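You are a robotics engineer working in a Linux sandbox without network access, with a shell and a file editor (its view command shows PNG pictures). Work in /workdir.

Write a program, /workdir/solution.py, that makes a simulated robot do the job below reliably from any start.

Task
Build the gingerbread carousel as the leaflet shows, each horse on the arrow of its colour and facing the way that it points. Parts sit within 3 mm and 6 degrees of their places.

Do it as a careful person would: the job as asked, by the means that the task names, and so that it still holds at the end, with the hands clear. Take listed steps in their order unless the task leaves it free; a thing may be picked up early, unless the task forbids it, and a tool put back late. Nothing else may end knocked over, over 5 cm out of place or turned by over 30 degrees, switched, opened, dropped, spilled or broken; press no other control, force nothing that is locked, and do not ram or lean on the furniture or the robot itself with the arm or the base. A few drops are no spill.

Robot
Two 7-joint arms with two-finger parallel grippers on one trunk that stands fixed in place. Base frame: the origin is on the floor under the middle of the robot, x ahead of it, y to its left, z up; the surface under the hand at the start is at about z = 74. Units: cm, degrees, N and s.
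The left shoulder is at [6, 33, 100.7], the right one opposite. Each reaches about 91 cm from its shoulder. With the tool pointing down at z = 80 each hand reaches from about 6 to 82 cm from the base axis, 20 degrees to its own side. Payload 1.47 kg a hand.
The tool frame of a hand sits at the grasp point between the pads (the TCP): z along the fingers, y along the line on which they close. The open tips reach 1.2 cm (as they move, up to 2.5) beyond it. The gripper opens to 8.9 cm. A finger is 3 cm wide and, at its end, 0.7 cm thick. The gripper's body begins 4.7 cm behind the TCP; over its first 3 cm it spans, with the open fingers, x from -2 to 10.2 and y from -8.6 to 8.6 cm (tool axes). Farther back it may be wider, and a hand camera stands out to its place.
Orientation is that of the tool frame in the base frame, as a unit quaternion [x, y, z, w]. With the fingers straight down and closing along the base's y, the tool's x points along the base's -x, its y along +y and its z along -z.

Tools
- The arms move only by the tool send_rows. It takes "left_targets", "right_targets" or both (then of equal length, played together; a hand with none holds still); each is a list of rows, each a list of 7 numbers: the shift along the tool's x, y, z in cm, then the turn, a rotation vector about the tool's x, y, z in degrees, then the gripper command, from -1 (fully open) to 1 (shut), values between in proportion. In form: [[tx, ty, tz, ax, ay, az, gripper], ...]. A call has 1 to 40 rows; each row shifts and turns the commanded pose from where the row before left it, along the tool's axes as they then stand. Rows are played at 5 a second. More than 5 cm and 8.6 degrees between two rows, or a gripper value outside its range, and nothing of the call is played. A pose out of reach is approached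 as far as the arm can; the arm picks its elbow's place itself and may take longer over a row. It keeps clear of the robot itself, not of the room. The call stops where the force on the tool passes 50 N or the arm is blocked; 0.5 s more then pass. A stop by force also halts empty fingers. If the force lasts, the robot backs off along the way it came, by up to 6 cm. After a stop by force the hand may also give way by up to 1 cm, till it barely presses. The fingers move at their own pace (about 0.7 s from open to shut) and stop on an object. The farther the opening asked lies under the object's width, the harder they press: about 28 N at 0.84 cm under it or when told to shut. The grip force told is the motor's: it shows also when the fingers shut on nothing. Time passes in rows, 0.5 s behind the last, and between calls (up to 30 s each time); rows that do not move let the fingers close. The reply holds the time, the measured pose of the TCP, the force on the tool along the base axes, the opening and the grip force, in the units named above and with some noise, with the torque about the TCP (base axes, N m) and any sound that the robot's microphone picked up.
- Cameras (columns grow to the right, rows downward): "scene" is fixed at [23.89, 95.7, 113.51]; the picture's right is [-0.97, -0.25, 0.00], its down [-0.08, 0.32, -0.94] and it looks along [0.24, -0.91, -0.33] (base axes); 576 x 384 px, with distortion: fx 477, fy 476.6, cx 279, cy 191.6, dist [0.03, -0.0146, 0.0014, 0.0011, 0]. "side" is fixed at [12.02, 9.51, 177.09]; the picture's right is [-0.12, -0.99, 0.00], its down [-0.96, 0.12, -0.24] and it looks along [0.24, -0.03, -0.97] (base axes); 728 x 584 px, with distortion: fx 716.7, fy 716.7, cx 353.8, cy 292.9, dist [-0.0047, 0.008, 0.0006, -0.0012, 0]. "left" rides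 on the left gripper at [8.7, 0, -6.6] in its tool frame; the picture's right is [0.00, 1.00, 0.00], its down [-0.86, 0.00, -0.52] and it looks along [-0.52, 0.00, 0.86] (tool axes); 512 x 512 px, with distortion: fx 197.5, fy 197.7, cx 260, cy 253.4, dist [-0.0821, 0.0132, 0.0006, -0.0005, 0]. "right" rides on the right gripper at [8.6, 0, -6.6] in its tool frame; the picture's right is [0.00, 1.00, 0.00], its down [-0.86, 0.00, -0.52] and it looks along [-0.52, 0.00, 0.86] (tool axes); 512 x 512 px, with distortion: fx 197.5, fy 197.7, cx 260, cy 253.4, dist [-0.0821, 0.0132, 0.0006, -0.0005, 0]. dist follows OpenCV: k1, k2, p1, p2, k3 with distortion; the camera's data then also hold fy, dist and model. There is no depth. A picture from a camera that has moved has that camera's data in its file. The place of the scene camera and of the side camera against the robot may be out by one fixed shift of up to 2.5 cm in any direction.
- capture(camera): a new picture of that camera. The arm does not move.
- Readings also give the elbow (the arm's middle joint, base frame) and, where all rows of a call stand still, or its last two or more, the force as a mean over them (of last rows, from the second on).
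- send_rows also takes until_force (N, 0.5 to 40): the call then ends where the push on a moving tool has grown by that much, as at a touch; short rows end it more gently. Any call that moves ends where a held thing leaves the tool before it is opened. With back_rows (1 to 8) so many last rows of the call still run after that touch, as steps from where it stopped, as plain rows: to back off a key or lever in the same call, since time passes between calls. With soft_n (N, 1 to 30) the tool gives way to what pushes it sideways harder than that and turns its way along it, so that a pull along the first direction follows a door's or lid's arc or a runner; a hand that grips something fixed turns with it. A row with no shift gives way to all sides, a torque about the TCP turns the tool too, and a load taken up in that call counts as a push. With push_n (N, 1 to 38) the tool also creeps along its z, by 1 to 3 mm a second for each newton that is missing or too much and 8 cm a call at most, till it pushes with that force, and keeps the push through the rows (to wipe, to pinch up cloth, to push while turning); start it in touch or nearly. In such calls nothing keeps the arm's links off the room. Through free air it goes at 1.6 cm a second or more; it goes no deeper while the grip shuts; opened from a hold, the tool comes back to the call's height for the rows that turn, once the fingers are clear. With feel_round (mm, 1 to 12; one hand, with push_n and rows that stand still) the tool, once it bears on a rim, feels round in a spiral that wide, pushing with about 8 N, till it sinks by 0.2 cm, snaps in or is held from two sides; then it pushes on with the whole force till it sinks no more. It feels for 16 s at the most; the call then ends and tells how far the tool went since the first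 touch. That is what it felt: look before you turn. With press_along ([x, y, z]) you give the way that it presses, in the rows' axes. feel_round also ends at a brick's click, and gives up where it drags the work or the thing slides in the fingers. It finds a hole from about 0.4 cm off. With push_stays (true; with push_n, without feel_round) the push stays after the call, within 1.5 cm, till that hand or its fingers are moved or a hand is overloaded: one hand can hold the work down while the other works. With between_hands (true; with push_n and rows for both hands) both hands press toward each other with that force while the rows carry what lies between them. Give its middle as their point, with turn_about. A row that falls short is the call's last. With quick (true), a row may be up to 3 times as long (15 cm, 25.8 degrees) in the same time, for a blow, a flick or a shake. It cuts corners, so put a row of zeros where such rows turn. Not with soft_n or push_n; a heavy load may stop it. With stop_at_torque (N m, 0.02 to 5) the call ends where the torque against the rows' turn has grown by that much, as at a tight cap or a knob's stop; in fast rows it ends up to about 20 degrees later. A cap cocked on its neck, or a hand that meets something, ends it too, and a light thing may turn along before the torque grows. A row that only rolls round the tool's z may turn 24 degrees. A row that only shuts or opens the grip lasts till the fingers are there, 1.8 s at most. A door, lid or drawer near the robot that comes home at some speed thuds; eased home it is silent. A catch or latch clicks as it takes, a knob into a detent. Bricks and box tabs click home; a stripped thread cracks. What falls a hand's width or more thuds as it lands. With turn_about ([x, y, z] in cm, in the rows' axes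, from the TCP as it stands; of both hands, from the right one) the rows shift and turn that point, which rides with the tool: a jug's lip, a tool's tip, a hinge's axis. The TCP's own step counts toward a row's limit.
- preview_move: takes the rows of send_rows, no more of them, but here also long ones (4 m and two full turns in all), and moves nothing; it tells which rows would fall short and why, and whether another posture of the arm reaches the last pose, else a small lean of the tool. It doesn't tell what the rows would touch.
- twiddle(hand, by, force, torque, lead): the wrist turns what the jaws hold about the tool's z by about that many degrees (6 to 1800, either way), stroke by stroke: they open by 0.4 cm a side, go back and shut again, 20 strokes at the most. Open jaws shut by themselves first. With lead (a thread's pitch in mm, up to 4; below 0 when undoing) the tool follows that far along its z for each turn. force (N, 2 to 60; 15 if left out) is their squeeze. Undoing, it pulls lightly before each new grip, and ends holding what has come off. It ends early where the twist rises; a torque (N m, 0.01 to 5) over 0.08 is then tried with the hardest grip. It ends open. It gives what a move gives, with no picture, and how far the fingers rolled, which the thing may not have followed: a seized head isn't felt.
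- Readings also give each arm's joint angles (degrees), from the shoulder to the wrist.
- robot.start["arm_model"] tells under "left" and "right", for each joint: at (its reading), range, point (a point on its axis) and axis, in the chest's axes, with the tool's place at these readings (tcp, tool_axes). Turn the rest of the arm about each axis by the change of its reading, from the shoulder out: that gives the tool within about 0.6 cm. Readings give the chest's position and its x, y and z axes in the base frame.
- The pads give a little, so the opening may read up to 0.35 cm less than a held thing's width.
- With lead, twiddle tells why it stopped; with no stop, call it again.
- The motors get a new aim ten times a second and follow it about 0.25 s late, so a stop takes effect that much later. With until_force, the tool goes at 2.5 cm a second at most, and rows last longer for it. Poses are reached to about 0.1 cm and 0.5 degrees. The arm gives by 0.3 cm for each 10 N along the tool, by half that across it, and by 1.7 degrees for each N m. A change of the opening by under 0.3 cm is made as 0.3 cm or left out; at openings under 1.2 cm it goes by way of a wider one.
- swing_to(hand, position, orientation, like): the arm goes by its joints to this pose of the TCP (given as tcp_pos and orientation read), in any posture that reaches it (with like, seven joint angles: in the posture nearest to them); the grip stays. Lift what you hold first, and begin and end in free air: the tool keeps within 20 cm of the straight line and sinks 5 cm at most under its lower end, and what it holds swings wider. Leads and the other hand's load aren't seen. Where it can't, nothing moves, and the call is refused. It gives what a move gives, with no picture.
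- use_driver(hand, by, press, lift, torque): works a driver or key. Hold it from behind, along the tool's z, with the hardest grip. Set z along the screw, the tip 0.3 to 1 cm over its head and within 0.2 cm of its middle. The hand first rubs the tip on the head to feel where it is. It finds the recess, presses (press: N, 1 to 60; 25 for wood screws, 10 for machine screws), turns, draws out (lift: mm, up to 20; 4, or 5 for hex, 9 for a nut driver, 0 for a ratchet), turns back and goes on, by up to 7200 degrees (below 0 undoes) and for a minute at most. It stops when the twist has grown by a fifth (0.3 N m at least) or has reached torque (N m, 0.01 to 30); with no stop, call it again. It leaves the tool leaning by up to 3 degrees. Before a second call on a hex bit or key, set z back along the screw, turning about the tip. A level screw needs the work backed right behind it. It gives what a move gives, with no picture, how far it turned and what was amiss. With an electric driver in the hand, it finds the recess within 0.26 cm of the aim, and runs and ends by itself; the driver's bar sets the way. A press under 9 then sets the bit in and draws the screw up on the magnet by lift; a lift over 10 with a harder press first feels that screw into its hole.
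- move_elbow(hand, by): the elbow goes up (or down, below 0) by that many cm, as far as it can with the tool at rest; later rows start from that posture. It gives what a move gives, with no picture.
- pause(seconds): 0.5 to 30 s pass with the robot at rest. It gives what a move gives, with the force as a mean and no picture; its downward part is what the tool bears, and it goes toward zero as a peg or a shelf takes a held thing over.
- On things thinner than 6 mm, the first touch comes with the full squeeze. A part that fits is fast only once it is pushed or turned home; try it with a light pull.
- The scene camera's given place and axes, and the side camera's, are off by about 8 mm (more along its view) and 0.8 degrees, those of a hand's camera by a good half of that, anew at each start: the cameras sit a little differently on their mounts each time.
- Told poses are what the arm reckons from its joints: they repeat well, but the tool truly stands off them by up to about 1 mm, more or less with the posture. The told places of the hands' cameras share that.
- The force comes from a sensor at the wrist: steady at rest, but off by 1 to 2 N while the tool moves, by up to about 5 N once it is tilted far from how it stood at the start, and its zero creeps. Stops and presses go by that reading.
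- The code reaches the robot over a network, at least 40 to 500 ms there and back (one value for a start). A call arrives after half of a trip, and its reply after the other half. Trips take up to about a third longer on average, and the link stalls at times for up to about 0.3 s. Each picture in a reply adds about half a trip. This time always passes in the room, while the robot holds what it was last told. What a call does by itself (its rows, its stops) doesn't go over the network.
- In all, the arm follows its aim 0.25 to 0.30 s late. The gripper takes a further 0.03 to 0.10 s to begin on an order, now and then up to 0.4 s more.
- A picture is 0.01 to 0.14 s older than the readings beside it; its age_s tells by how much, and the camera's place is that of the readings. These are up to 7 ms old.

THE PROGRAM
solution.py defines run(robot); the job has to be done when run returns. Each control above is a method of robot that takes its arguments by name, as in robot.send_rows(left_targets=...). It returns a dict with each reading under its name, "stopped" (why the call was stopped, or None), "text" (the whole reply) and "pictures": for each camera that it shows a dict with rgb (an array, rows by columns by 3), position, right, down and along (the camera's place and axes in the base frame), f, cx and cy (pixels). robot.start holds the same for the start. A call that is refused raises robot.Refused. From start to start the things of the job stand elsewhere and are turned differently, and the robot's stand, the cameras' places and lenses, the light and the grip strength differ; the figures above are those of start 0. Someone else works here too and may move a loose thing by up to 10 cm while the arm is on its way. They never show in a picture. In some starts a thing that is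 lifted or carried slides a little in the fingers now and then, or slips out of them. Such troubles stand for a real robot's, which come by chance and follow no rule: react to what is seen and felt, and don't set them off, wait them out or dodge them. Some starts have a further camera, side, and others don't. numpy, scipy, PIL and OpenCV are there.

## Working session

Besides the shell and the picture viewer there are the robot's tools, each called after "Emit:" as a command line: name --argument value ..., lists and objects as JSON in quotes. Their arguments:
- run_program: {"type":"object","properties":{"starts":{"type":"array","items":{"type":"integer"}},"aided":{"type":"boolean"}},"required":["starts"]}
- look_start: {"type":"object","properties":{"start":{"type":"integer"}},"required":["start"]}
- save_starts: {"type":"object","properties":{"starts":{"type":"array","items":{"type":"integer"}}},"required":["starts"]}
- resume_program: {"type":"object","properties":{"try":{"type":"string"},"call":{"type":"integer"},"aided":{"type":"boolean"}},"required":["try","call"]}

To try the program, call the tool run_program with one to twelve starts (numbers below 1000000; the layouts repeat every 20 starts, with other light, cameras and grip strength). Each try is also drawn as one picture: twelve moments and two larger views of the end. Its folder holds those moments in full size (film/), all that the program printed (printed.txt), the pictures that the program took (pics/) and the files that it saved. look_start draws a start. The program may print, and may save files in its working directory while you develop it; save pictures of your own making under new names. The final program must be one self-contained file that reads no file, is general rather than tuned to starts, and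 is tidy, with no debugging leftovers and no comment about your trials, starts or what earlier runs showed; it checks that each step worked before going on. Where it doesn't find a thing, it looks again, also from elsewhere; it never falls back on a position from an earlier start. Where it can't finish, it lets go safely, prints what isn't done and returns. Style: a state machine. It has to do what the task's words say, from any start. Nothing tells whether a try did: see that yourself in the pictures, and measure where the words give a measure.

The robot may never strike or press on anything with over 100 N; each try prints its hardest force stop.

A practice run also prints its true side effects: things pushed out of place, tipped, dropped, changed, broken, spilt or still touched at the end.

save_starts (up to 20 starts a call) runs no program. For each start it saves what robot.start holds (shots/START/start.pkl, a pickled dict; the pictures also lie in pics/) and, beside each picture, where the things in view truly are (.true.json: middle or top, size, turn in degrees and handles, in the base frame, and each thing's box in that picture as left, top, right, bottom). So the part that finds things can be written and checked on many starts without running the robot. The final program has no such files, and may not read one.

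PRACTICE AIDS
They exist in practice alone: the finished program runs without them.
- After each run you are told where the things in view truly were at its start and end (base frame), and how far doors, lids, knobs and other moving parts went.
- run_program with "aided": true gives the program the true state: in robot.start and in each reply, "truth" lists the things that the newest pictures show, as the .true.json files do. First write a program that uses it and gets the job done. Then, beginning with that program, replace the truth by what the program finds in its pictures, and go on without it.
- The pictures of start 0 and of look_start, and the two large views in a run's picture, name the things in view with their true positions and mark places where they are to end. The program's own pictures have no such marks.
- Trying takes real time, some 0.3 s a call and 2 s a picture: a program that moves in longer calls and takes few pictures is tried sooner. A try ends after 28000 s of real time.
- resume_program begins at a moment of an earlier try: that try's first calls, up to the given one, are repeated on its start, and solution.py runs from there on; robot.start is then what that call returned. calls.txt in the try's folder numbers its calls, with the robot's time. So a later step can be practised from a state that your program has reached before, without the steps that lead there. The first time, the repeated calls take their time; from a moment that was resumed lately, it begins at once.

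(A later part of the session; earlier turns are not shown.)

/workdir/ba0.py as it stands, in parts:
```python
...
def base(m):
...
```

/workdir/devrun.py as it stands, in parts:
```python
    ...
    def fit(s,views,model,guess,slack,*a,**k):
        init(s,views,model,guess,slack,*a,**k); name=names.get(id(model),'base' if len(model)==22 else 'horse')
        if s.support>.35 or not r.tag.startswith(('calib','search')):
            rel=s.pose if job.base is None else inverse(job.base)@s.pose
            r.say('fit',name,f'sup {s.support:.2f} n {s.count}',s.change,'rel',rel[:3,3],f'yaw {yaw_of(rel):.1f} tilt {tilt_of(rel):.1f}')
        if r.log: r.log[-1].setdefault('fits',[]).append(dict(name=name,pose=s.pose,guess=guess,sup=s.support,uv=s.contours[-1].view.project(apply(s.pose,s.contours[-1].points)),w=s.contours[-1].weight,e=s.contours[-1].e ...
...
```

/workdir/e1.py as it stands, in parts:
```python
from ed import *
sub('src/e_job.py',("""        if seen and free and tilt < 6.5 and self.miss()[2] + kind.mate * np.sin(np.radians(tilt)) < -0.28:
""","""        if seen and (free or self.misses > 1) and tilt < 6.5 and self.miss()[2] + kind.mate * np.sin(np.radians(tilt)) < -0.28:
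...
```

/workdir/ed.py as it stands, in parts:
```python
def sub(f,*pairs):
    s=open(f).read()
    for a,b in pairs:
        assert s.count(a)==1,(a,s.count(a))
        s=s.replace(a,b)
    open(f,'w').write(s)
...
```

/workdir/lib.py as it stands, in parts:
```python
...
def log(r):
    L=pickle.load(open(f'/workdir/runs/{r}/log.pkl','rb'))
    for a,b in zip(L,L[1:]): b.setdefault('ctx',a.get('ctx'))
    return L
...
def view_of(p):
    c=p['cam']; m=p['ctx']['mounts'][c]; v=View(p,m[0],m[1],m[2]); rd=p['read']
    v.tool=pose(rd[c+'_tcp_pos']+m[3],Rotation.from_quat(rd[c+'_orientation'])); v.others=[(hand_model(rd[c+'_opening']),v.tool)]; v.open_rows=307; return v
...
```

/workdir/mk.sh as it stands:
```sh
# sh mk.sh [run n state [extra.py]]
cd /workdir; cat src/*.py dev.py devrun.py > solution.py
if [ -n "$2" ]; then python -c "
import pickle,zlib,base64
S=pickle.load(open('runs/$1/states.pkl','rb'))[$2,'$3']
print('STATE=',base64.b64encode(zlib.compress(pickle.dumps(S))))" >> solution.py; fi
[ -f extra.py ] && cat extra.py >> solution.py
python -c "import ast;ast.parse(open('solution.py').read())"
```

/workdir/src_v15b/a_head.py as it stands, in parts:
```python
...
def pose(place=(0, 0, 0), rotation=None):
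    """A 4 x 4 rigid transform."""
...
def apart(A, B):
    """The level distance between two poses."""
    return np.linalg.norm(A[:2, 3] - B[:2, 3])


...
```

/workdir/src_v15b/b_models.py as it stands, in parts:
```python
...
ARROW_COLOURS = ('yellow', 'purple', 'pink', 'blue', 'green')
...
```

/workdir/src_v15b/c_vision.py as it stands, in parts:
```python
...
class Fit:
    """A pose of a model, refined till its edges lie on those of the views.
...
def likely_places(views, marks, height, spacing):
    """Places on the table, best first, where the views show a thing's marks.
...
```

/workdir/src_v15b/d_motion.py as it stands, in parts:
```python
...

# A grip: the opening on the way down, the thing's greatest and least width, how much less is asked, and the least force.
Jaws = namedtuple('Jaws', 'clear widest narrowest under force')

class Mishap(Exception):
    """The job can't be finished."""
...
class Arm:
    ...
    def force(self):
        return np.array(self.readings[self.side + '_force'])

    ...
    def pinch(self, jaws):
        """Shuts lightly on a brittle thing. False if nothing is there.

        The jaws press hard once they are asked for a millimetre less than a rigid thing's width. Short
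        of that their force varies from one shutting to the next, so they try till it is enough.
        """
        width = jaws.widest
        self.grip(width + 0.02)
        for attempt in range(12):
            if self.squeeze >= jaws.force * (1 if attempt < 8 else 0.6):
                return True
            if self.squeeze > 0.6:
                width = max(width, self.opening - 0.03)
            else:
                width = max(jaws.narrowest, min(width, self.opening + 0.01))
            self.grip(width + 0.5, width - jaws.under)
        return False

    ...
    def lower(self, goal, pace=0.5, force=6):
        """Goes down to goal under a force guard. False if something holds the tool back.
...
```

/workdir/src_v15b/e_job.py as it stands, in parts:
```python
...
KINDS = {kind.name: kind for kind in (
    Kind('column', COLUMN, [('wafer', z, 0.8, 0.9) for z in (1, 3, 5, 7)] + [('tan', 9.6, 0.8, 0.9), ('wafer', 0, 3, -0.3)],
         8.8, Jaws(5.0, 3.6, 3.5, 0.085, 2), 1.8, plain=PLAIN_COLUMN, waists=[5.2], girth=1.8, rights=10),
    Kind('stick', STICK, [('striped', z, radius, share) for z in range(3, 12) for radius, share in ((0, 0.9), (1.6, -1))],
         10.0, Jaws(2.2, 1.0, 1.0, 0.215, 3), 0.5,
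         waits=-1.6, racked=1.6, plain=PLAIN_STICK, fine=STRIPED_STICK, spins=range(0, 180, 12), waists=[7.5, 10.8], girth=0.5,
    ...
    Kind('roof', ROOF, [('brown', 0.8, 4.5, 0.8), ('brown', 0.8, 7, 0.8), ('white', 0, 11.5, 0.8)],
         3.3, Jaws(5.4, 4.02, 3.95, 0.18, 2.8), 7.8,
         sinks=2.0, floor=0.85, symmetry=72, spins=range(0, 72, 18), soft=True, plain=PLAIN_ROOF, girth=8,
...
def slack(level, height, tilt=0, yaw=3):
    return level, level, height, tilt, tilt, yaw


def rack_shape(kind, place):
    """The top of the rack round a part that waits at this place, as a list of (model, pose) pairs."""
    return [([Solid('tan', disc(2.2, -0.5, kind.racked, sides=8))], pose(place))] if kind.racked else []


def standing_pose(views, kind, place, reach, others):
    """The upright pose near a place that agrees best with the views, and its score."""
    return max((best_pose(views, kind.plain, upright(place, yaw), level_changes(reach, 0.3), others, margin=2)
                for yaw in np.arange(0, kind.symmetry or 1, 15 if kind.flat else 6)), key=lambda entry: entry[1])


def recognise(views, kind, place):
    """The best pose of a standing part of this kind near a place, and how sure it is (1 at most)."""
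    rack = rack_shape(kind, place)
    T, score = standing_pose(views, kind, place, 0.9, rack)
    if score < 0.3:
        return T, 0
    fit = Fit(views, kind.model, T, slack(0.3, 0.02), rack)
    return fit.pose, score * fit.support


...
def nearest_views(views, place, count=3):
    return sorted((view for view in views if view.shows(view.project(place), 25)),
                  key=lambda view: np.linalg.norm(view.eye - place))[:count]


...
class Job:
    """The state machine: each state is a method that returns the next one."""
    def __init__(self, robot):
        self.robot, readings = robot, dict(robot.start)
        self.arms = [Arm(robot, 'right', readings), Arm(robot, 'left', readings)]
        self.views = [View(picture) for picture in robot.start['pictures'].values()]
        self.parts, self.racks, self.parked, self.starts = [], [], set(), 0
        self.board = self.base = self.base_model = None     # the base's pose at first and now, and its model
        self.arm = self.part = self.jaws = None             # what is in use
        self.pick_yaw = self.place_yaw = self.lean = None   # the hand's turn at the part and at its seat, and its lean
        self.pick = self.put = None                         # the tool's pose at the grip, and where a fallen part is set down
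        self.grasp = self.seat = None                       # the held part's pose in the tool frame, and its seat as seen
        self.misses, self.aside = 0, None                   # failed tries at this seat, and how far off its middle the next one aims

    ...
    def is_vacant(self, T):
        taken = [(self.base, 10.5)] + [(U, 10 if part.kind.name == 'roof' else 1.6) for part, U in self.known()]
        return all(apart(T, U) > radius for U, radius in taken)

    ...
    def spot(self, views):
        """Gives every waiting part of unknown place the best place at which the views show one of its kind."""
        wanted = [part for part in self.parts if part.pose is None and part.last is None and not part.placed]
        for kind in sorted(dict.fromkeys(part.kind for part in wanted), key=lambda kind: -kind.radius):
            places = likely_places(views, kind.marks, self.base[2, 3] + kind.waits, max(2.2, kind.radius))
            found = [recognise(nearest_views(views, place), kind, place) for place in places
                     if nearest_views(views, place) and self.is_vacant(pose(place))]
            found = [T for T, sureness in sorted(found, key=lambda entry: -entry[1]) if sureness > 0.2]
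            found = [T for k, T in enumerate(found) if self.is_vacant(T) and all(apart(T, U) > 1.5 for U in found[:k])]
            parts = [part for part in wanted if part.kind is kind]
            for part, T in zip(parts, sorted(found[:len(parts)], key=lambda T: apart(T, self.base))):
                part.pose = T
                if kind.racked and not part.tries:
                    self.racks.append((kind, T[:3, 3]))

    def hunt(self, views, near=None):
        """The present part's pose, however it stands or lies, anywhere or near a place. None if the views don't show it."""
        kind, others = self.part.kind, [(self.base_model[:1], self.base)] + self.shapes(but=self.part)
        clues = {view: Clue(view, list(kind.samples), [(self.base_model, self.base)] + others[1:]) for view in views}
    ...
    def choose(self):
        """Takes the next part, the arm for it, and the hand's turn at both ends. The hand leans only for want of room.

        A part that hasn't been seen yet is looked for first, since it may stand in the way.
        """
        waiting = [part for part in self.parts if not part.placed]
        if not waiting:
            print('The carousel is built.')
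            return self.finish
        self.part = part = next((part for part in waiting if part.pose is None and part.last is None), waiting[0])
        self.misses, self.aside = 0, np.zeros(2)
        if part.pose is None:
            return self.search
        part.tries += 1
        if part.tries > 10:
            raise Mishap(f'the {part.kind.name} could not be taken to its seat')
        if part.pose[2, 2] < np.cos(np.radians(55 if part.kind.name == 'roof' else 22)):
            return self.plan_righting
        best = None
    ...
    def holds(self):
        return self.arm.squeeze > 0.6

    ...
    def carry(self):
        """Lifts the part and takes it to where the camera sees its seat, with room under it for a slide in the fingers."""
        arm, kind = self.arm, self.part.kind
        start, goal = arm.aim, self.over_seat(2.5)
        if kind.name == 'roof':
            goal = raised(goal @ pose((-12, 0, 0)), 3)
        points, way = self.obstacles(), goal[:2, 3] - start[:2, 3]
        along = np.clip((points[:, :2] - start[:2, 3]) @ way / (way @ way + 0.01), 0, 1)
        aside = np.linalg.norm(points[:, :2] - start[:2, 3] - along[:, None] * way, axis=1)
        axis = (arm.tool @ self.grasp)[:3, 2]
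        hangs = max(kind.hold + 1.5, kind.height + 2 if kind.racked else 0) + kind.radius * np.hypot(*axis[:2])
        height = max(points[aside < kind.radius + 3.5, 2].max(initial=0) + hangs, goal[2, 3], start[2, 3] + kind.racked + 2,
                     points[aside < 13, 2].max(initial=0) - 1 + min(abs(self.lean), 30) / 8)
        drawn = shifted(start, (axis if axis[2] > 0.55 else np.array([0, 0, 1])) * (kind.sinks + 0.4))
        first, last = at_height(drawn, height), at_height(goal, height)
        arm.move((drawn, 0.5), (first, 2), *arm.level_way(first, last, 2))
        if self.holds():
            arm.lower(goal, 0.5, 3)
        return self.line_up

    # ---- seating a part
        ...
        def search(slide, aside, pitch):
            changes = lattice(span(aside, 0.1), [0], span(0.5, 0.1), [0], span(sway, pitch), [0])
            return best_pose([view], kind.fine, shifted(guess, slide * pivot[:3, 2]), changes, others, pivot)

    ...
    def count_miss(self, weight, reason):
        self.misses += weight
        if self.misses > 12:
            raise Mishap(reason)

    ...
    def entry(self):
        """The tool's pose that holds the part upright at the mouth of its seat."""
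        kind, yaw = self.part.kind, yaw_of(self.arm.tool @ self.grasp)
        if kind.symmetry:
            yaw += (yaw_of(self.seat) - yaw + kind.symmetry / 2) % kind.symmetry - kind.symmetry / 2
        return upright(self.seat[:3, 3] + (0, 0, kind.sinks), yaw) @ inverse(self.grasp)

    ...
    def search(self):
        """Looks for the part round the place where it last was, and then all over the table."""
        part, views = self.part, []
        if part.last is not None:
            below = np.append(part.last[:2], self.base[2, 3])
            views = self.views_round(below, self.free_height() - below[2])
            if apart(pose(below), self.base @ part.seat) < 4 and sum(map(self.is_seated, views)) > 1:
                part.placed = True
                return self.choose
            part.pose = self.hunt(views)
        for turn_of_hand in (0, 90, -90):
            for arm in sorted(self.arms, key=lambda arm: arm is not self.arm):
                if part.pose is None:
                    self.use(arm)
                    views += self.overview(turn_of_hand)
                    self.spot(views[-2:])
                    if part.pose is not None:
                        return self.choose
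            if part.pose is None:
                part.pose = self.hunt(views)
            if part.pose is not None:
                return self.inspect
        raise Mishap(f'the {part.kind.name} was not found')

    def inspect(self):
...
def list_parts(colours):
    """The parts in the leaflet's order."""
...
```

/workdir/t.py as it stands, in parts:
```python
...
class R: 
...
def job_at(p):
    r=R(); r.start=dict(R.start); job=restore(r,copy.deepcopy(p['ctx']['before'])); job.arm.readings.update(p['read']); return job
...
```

```bash
cd /workdir; rm -rf src_v15b; python - <<'E'
import glob,re
n=0
for f in sorted(glob.glob('runs/0[3-4]*_start*/trace.txt')):
    for l in open(f):
        if '[carry ' in l and 'until_force' not in l and 'send_rows' in l:
            e=re.search(r' e\(([-\d. ]+)\)',l); n+=1
            v=[float(x) for x in e.group(1).split()]
            g=float(re.search(r'g([\d.]+) ',l[l.find('F['):]).group(1))
            if max(map(abs,v[:2]))>1 and g>.6 and ' 40 ' not in l[:60]: print(f.split('/')[1],l[:200].strip())
print(n)
E
cat ed.py; cat devrun.py | head -80
```

```text
034_start63 #319 t623.3 [carry roof] send_rows left 33  [44.16, 47.15, 78.89] e(12.93 29.84 -18.24) F[-0.2, 0.6, -1.4] o3.92 g2.3 stopped in row 1 (left hand): the held thing left the tool; the commanded p
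044_start102 #519 t1575.5 [carry stick] send_rows right 38  [50.36, 17.77, 101.24] e(-0.64 -2.29 0.07) F[-0.7, -0.1, 0.4] o0.95 g14.7
047_start108 #322 t688.2 [carry roof] send_rows left 25  [44.28, 32.76, 78.89] e(4.47 18.55 -18.31) F[0.2, 0.1, -0.8] o3.91 g2.7 stopped in row 1 (left hand): the held thing left the tool; the commanded p
1494
def sub(f,*pairs):
    s=open(f).read()
    for a,b in pairs:
        assert s.count(a)==1,(a,s.count(a))
        s=s.replace(a,b)
    open(f,'w').write(s)
def between(f,a,b,new):
    s=open(f).read(); i=s.index(a); j=s.index(b,i); open(f,'w').write(s[:i]+new+s[j:])
import traceback, base64, zlib
def snapshot(job):
    d={k:v for k,v in job.__dict__.items() if k not in('robot','arms','arm','parked','parts','part','base_model','cur','views','racks','jaws')}
    arms=[{k:v for k,v in a.__dict__.items() if k not in('robot','readings')} for a in job.arms]
    parts=[{k:v for k,v in p.__dict__.items() if k!='kind'} for p in job.parts]
    return dict(d=d,racks=[(k.name,p) for k,p in job.racks],edge=job.part is not None and job.jaws is not None and next((n for n in('edge_jaws',) if job.jaws is getattr(job.part.kind,n)),None),arms=arms,parts=parts,arm=job.arms.index(job.arm),parked=[job.arms.index(a) for a in job.parked],part=job.parts.index(job.part) if job.part else None,
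                colours=[p.kind.name.split()[0] for p in sorted((p for p in job.parts if 'horse' in p.kind.name),key=lambda p:np.arctan2(p.seat[1,3],p.seat[0,3])%(2*np.pi))],readings={k:v for k,v in job.arms[0].readings.items() if k not in('pictures',)})
def restore(r,S):
    r.start={**S['readings'],**r.start}
    if 'cone' in S['colours']: S['colours']=list(ARROW_COLOURS)
    job=Job(r); job.__dict__.update({k:v for k,v in S['d'].items() if not hasattr(Job,k)}); job.base_model=base_model(S['colours']); job.parts=list_parts(S['colours'])
    for a,x in zip(job.arms,S['arms']): a.__dict__.update(x)
    match=[min(range(len(S['parts'])),key=lambda i:np.linalg.norm(S['parts'][i]['seat'][:3,3]-p.seat[:3,3])) for p in job.parts]
    if S['part'] is not None: S['part']=match.index(S['part'])
    for p,x in zip(job.parts,[S['parts'][i] for i in match]): p.__dict__.update({k:v for k,v in x.items() if k!='seat' or x['placed']})
    kinds={p.kind.name:p.kind for p in job.parts}
    if 'racks' in S: job.racks=[(kinds[k],p) for k,p in S['racks']]
    else: job.board=job.base; job.racks=[(p.kind,p.pose[:3,3]) for p in job.parts if p.kind.racked and p.pose is not None]
    if S['part'] is not None: k=job.parts[S['part']].kind; job.jaws=getattr(k,S['edge']) if isinstance(S.get('edge'),str) else k.jaws
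    job.arm=job.arms[S['arm']]; job.parked={job.arms[i] for i in S['parked']}; job.part=None if S['part'] is None else job.parts[S['part']]
    return job
def run(robot):
    r=Logged(robot)
    if 'STATE' in globals():
        S=pickle.loads(zlib.decompress(base64.b64decode(STATE))); job=restore(r,S); state=getattr(job,S['state']); r.n=S['n']
    else: job=Job(r); state=job.find_base
    r.job=job
    if 'hook' in globals(): hook(job,r); state=getattr(job,state.__name__)
    init=Fit.__init__
    names={id(m):n for n,k in KINDS.items() for m in(k.model,k.fine)}
    def fit(s,views,model,guess,slack,*a,**k):
        init(s,views,model,guess,slack,*a,**k); name=names.get(id(model),'base' if len(model)==22 else 'horse')
        if s.support>.35 or not r.tag.startswith(('calib','search')):
            rel=s.pose if job.base is None else inverse(job.base)@s.pose
            r.say('fit',name,f'sup {s.support:.2f} n {s.count}',s.change,'rel',rel[:3,3],f'yaw {yaw_of(rel):.1f} tilt {tilt_of(rel):.1f}')
        if r.log: r.log[-1].setdefault('fits',[]).append(dict(name=name,pose=s.pose,guess=guess,sup=s.support,uv=s.contours[-1].view.project(apply(s.pose,s.contours[-1].points)),w=s.contours[-1].weight,e=s.contours[-1].errors(s.pose)))
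    Fit.__init__=fit
    states={}
    try:
        while state:
            name=state.__name__; r.tag=name+(' '+job.part.kind.name if job.part else ''); t=time.process_time(); n0=len(r.log); S=None
            if job.arm is not None: S=snapshot(job); S.update(state=name,n=r.n); S=pickle.loads(pickle.dumps(S)); states[r.n,name]=S
            try: nxt=state()
            except (Mishap,r.Refused) as e:
                print('Stopped:',e); r.say('MISHAP',e); nxt=job.give_up if name not in('give_up','finish') else None
            extra=''
            if name in('enter','sink') and job.grasp is not None: extra=f'miss {job.miss()}'
            if name in('take','line_up','enter') and job.grasp is not None: extra+=f' grasp {unstep(job.grasp@turn("x",180))[:3]} tilt {tilt_of(job.grasp):.1f}'
            if name=='plan_righting' and job.put is not None: extra=f'{job.arm.side} pick {job.pick[:3,3]} y{yaw_of(job.pick):.0f} p{pitch_of(job.pick):.0f} put {job.put[:3,3]} y{yaw_of(job.put):.0f} p{pitch_of(job.put):.0f} {job.lean}'
            if name in('inspect','set_down') and job.part.pose is not None: extra=f'mid {apply(job.part.pose,(0,0,job.part.kind.height/2))} axis {job.part.pose[:3,2]} y {job.part.pose[:3,1]}'
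            if name=='choose' and nxt==job.approach: extra=f'{job.part.kind.name} {job.arm.side} {job.pick_yaw:.0f} {job.place_yaw:.0f} lean {job.lean}'
            if name in('calibrate_cameras','search'): extra=str([(p.kind.name,None if p.pose is None else ((inverse(job.base)@p.pose)[:2,3].round(1).tolist(),round(yaw_of(p.pose)))) for p in job.parts if not p.placed])+str([(unstep(a.mount),a.offset,a.eye_offset) for a in job.arms])+str(job.base[:3,3])
            r.lines.append(f'== {r.tag} -> {nxt and nxt.__name__} n {r.n} cpu {time.process_time()-t:.1f} {extra}')
            for p in r.log[n0:]: p['ctx']=dict(mounts={a.side:(a.mount,a.eye_offset,a.cast,a.offset) for a in job.arms},base=job.base,grasp=job.grasp,before=S)
            state=nxt
            if 'STOP' in globals() and STOP(job,r,state): break
    except BaseException:
        r.lines.append(traceback.format_exc()); raise
    finally:
        r.dump(); pickle.dump(states,open('states.pkl','wb')); print('real',round(time.time()-r.t0),'s')
```

```bash
cd /workdir; python - <<'E'
from ed import sub
sub('src/d_motion.py',
("""# A grip: the opening on the way down, the thing's greatest and least width, how much less is asked, and the least force.
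Jaws = namedtuple('Jaws', 'clear widest narrowest under force')""",
"""# A grip: the opening on the way down, the thing's greatest and least width, how much less is asked, and the range of force.
Jaws = namedtuple('Jaws', 'clear widest narrowest under force most', defaults=[np.inf])"""),
("""        of that their force varies from one shutting to the next, so they try till it is enough.""",
"""        of that their force varies from one shutting to the next, so they try till it is right."""),
("""            if self.squeeze >= jaws.force * (1 if attempt < 8 else 0.6):""",
"""            if jaws.force * (1 if attempt < 8 else 0.6) <= self.squeeze < jaws.most:"""))
sub('src/e_job.py',
("Jaws(5.4, 4.02, 3.95, 0.18, 2.8)","Jaws(5.4, 4.02, 3.95, 0.18, 2.8, 8)"),
("""        self.parts, self.racks, self.parked, self.starts = [], [], set(), 0
""","""        self.parts, self.racks, self.parked, self.starts = [], [], set(), 0
        self.surveyed = False                               # whether the table has been searched all over
"""),
('''        """Gives every waiting part of unknown place the best place at which the views show one of its kind."""
''','''        """Gives every waiting part of unknown place the best place at which the views show one of its kind.

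        Less proof is asked of a place that continues the row of a rack.
        """
'''),
("""            places = likely_places(views, kind.marks, self.base[2, 3] + kind.waits, max(2.2, kind.radius))
            found = [recognise(nearest_views(views, place), kind, place) for place in places
                     if nearest_views(views, place) and self.is_vacant(pose(place))]
            found = [T for T, sureness in sorted(found, key=lambda entry: -entry[1]) if sureness > 0.2]
""","""            row = [place for racked, place in self.racks if racked is kind]
            places = [(place, 0) for place in likely_places(views, kind.marks, self.base[2, 3] + kind.waits, max(2.2, kind.radius))]
            places += [(2 * a - b, 0.1) for a in row for b in row if 2 < np.linalg.norm(a - b) < 6]
            found = [(*recognise(nearest_views(views, place), kind, place), credit) for place, credit in places
                     if nearest_views(views, place) and self.is_vacant(pose(place))]
            found = [T for T, sureness, credit in sorted(found, key=lambda entry: -sum(entry[1:])) if sureness + credit > 0.2]
"""),
("""        self.part = part = next((part for part in waiting if part.pose is None and part.last is None), waiting[0])
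""","""        unseen = [part for part in waiting if part.pose is None and part.last is None and not self.surveyed]
        self.part = part = (unseen + waiting)[0]
"""),
("""        if self.holds():
            arm.lower(goal, 0.5, 3)
        return self.line_up
""","""        if self.holds() and apart(arm.aim, goal) > 4:
            self.count_miss(3, f'the {kind.name} could not be carried to its seat')
            return self.carry
        if self.holds():
            arm.lower(goal, 0.5, 3)
        return self.line_up
"""),
("""        raise Mishap(f'the {part.kind.name} was not found')
""","""        if part is next(part for part in self.parts if not part.placed):
            raise Mishap(f'the {part.kind.name} was not found')
        self.surveyed = True
        return self.choose
"""),
('''        """Looks for the part round the place where it last was, and then all over the table."""
''','''        """Looks for the part round the place where it last was, and then all over the table.

        If it isn't found and its turn hasn't come yet, the work goes on and it is looked for again then.
        """
'''))
E
cat > x3.py <<'E'
from lib import *
from t import *
L=log('047_start102')
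ps=[p for p in L if p['cam']=='right' and p['n']>19]
ctx=L[-1]['ctx']
for p in ps: p['ctx']=ctx
vs=[view_of(p) for p in ps]
job=job_at(ps[2])
for a in ([2,3],[2,3],[4,5],[6,7]):
    job.spot([vs[i] for i in a]); print(a,[None if p.pose is None else p.pose[:2,3] for p in job.parts if p.kind.name=='stick'])
E
python x3.py
```

```text
[2, 3] [array([ 37.238, -18.229]), array([ 37.283, -22.807]), array([ 37.275, -27.426]), None, None]
[2, 3] [array([ 37.238, -18.229]), array([ 37.283, -22.807]), array([ 37.275, -27.426]), None, None]
[4, 5] [array([ 37.238, -18.229]), array([ 37.283, -22.807]), array([ 37.275, -27.426]), array([ 37.265, -13.597]), None]
[6, 7] [array([ 37.238, -18.229]), array([ 37.283, -22.807]), array([ 37.275, -27.426]), array([ 37.265, -13.597]), None]
```

```bash
cd /workdir; cat >> x3.py <<'E'
kind=KINDS['stick']
for a in ([0,1],[2,3],[3],[4,5],[5],[7]):
  for t in ([37.24,-13.64,76.88],[37.2,-9.05,76.88],[37.3,-32.0,76.88],[37.2,-4.45,76.88]):
    t=np.array(t); nv=nearest_views([vs[i] for i in a],t); rack=rack_shape(kind,t)
    if not nv: continue
    T,score=standing_pose(nv,kind,t,0.9,rack); fit=Fit(nv,kind.model,T,slack(.3,.02),rack)
    print(a,t[1],len(nv),'score %.2f sup %.2f off %.2f'%(score,fit.support,np.linalg.norm(fit.pose[:3,3]-t)))
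E
python x3.py | tail -n +5
```

```text
[0, 1] -13.64 2 score 0.34 sup 0.43 off 0.03
[0, 1] -9.05 2 score 0.31 sup 0.59 off 0.04
[0, 1] -32.0 2 score 0.07 sup 0.29 off 1.49
[0, 1] -4.45 2 score 0.05 sup 0.17 off 1.01
[2, 3] -13.64 2 score 0.28 sup 0.40 off 0.05
[2, 3] -9.05 2 score 0.21 sup 0.24 off 0.93
[2, 3] -32.0 2 score 0.06 sup 0.32 off 1.56
[2, 3] -4.45 2 score 0.04 sup 0.17 off 0.99
[3] -13.64 1 score 0.32 sup 0.40 off 0.20
[3] -9.05 1 score 0.34 sup 0.47 off 0.22
[3] -32.0 1 score 0.00 sup 0.06 off 1.26
[3] -4.45 1 score 0.07 sup 0.10 off 0.83
[4, 5] -13.64 2 score 0.42 sup 0.37 off 0.04
[4, 5] -9.05 2 score 0.38 sup 0.39 off 0.06
[4, 5] -32.0 2 score 0.17 sup 0.20 off 0.96
[4, 5] -4.45 2 score 0.11 sup 0.20 off 1.17
[5] -13.64 1 score 0.30 sup 0.25 off 1.51
[5] -9.05 1 score 0.22 sup 0.29 off 0.89
[5] -32.0 1 score 0.00 sup 0.13 off 1.23
[5] -4.45 1 score 0.00 sup 0.18 off 1.38
[7] -13.64 1 score 0.40 sup 0.44 off 0.82
[7] -9.05 1 score 0.37 sup 0.45 off 0.95
[7] -32.0 1 score 0.00 sup 0.04 off 1.27
[7] -4.45 1 score 0.00 sup 0.14 off 0.98
```

```bash
cd /workdir; python - <<'E'
from ed import sub
sub('src/e_job.py',
("""    if score < 0.3:
        return T, 0""","""    if score < 0.25:
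        return T, 0"""),
("""                    self.racks.append((kind, T[:3, 3]))

""","""                    self.racks.append((kind, T[:3, 3]))
            if kind.racked and 0 < len(found) < len(parts):
                return self.spot(views)

"""))
E
sed -n '/def spot/,/def hunt/p' src/e_job.py
cat > x3.py <<'E'
from lib import *
from t import *
L=log('047_start102')
ps=[p for p in L if p['n']>19 and p['n']<47 and p['n'] in (21,23,44,46)]
print([(p['n'],p['cam']) for p in L if 19<p['n']<47])
ctx=L[-1]['ctx']
for p in ps: p['ctx']=ctx
vs=[view_of(p) for p in ps]
job=Job(R()); job.base=job.board=ctx['base']; job.parts=list_parts(ARROW_COLOURS); t=time.time()
job.spot(vs); print(time.time()-t,[(p.kind.name,None if p.pose is None else p.pose[:2,3]) for p in job.parts])
E
python x3.py
```

```text
    def spot(self, views):
        """Gives every waiting part of unknown place the best place at which the views show one of its kind.

        Less proof is asked of a place that continues the row of a rack.
        """
        wanted = [part for part in self.parts if part.pose is None and part.last is None and not part.placed]
        for kind in sorted(dict.fromkeys(part.kind for part in wanted), key=lambda kind: -kind.radius):
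            row = [place for racked, place in self.racks if racked is kind]
            places = [(place, 0) for place in likely_places(views, kind.marks, self.base[2, 3] + kind.waits, max(2.2, kind.radius))]
            places += [(2 * a - b, 0.1) for a in row for b in row if 2 < np.linalg.norm(a - b) < 6]
            found = [(*recognise(nearest_views(views, place), kind, place), credit) for place, credit in places
                     if nearest_views(views, place) and self.is_vacant(pose(place))]
            found = [T for T, sureness, credit in sorted(found, key=lambda entry: -sum(entry[1:])) if sureness + credit > 0.2]
            found = [T for k, T in enumerate(found) if self.is_vacant(T) and all(apart(T, U) > 1.5 for U in found[:k])]
            parts = [part for part in wanted if part.kind is kind]
            for part, T in zip(parts, sorted(found[:len(parts)], key=lambda T: apart(T, self.base))):
                part.pose = T
                if kind.racked and not part.tries:
                    self.racks.append((kind, T[:3, 3]))
            if kind.racked and 0 < len(found) < len(parts):
                return self.spot(views)

    def hunt(self, views, near=None):
[(21, 'right'), (23, 'right'), (26, 'left'), (28, 'left'), (30, 'left'), (32, 'left'), (34, 'left'), (37, 'left'), (41, 'left'), (44, 'left'), (46, 'left')]
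26.05625629425049 [('yellow horse', array([ 51.64 , -10.173])), ('purple horse', array([ 51.671, -15.35 ])), ('pink horse', array([ 51.645, -20.534])), ('blue horse', array([51.626, -4.994])), ('green horse', array([ 51.734, -25.718])), ('column', array([34.019, 29.023])), ('stick', array([ 37.238, -18.229])), ('stick', array([ 37.283, -22.807])), ('stick', array([ 37.275, -27.426])), ('stick', array([ 37.196, -13.635])), ('stick', array([37.182, -9.011])), ('roof', array([48.96 , 42.613])), ('gumdrop', array([31.891, 12.523])), ('gumdrop', array([31.871, 17.71 ])), ('gumdrop', array([31.908,  7.332])), ('gumdrop', array([31.95 ,  2.132])), ('gumdrop', array([31.825, 22.922])), ('cone', array([32.781, 38.553])), ('star', array([37.235, -4.456]))]
```

```bash
cd /workdir; cp -r src src_v16; ls extra.py 2>/dev/null; sh mk.sh; awk 'length>140{print FILENAME": "FNR}' src/*.py
```

```text
(no output)
```

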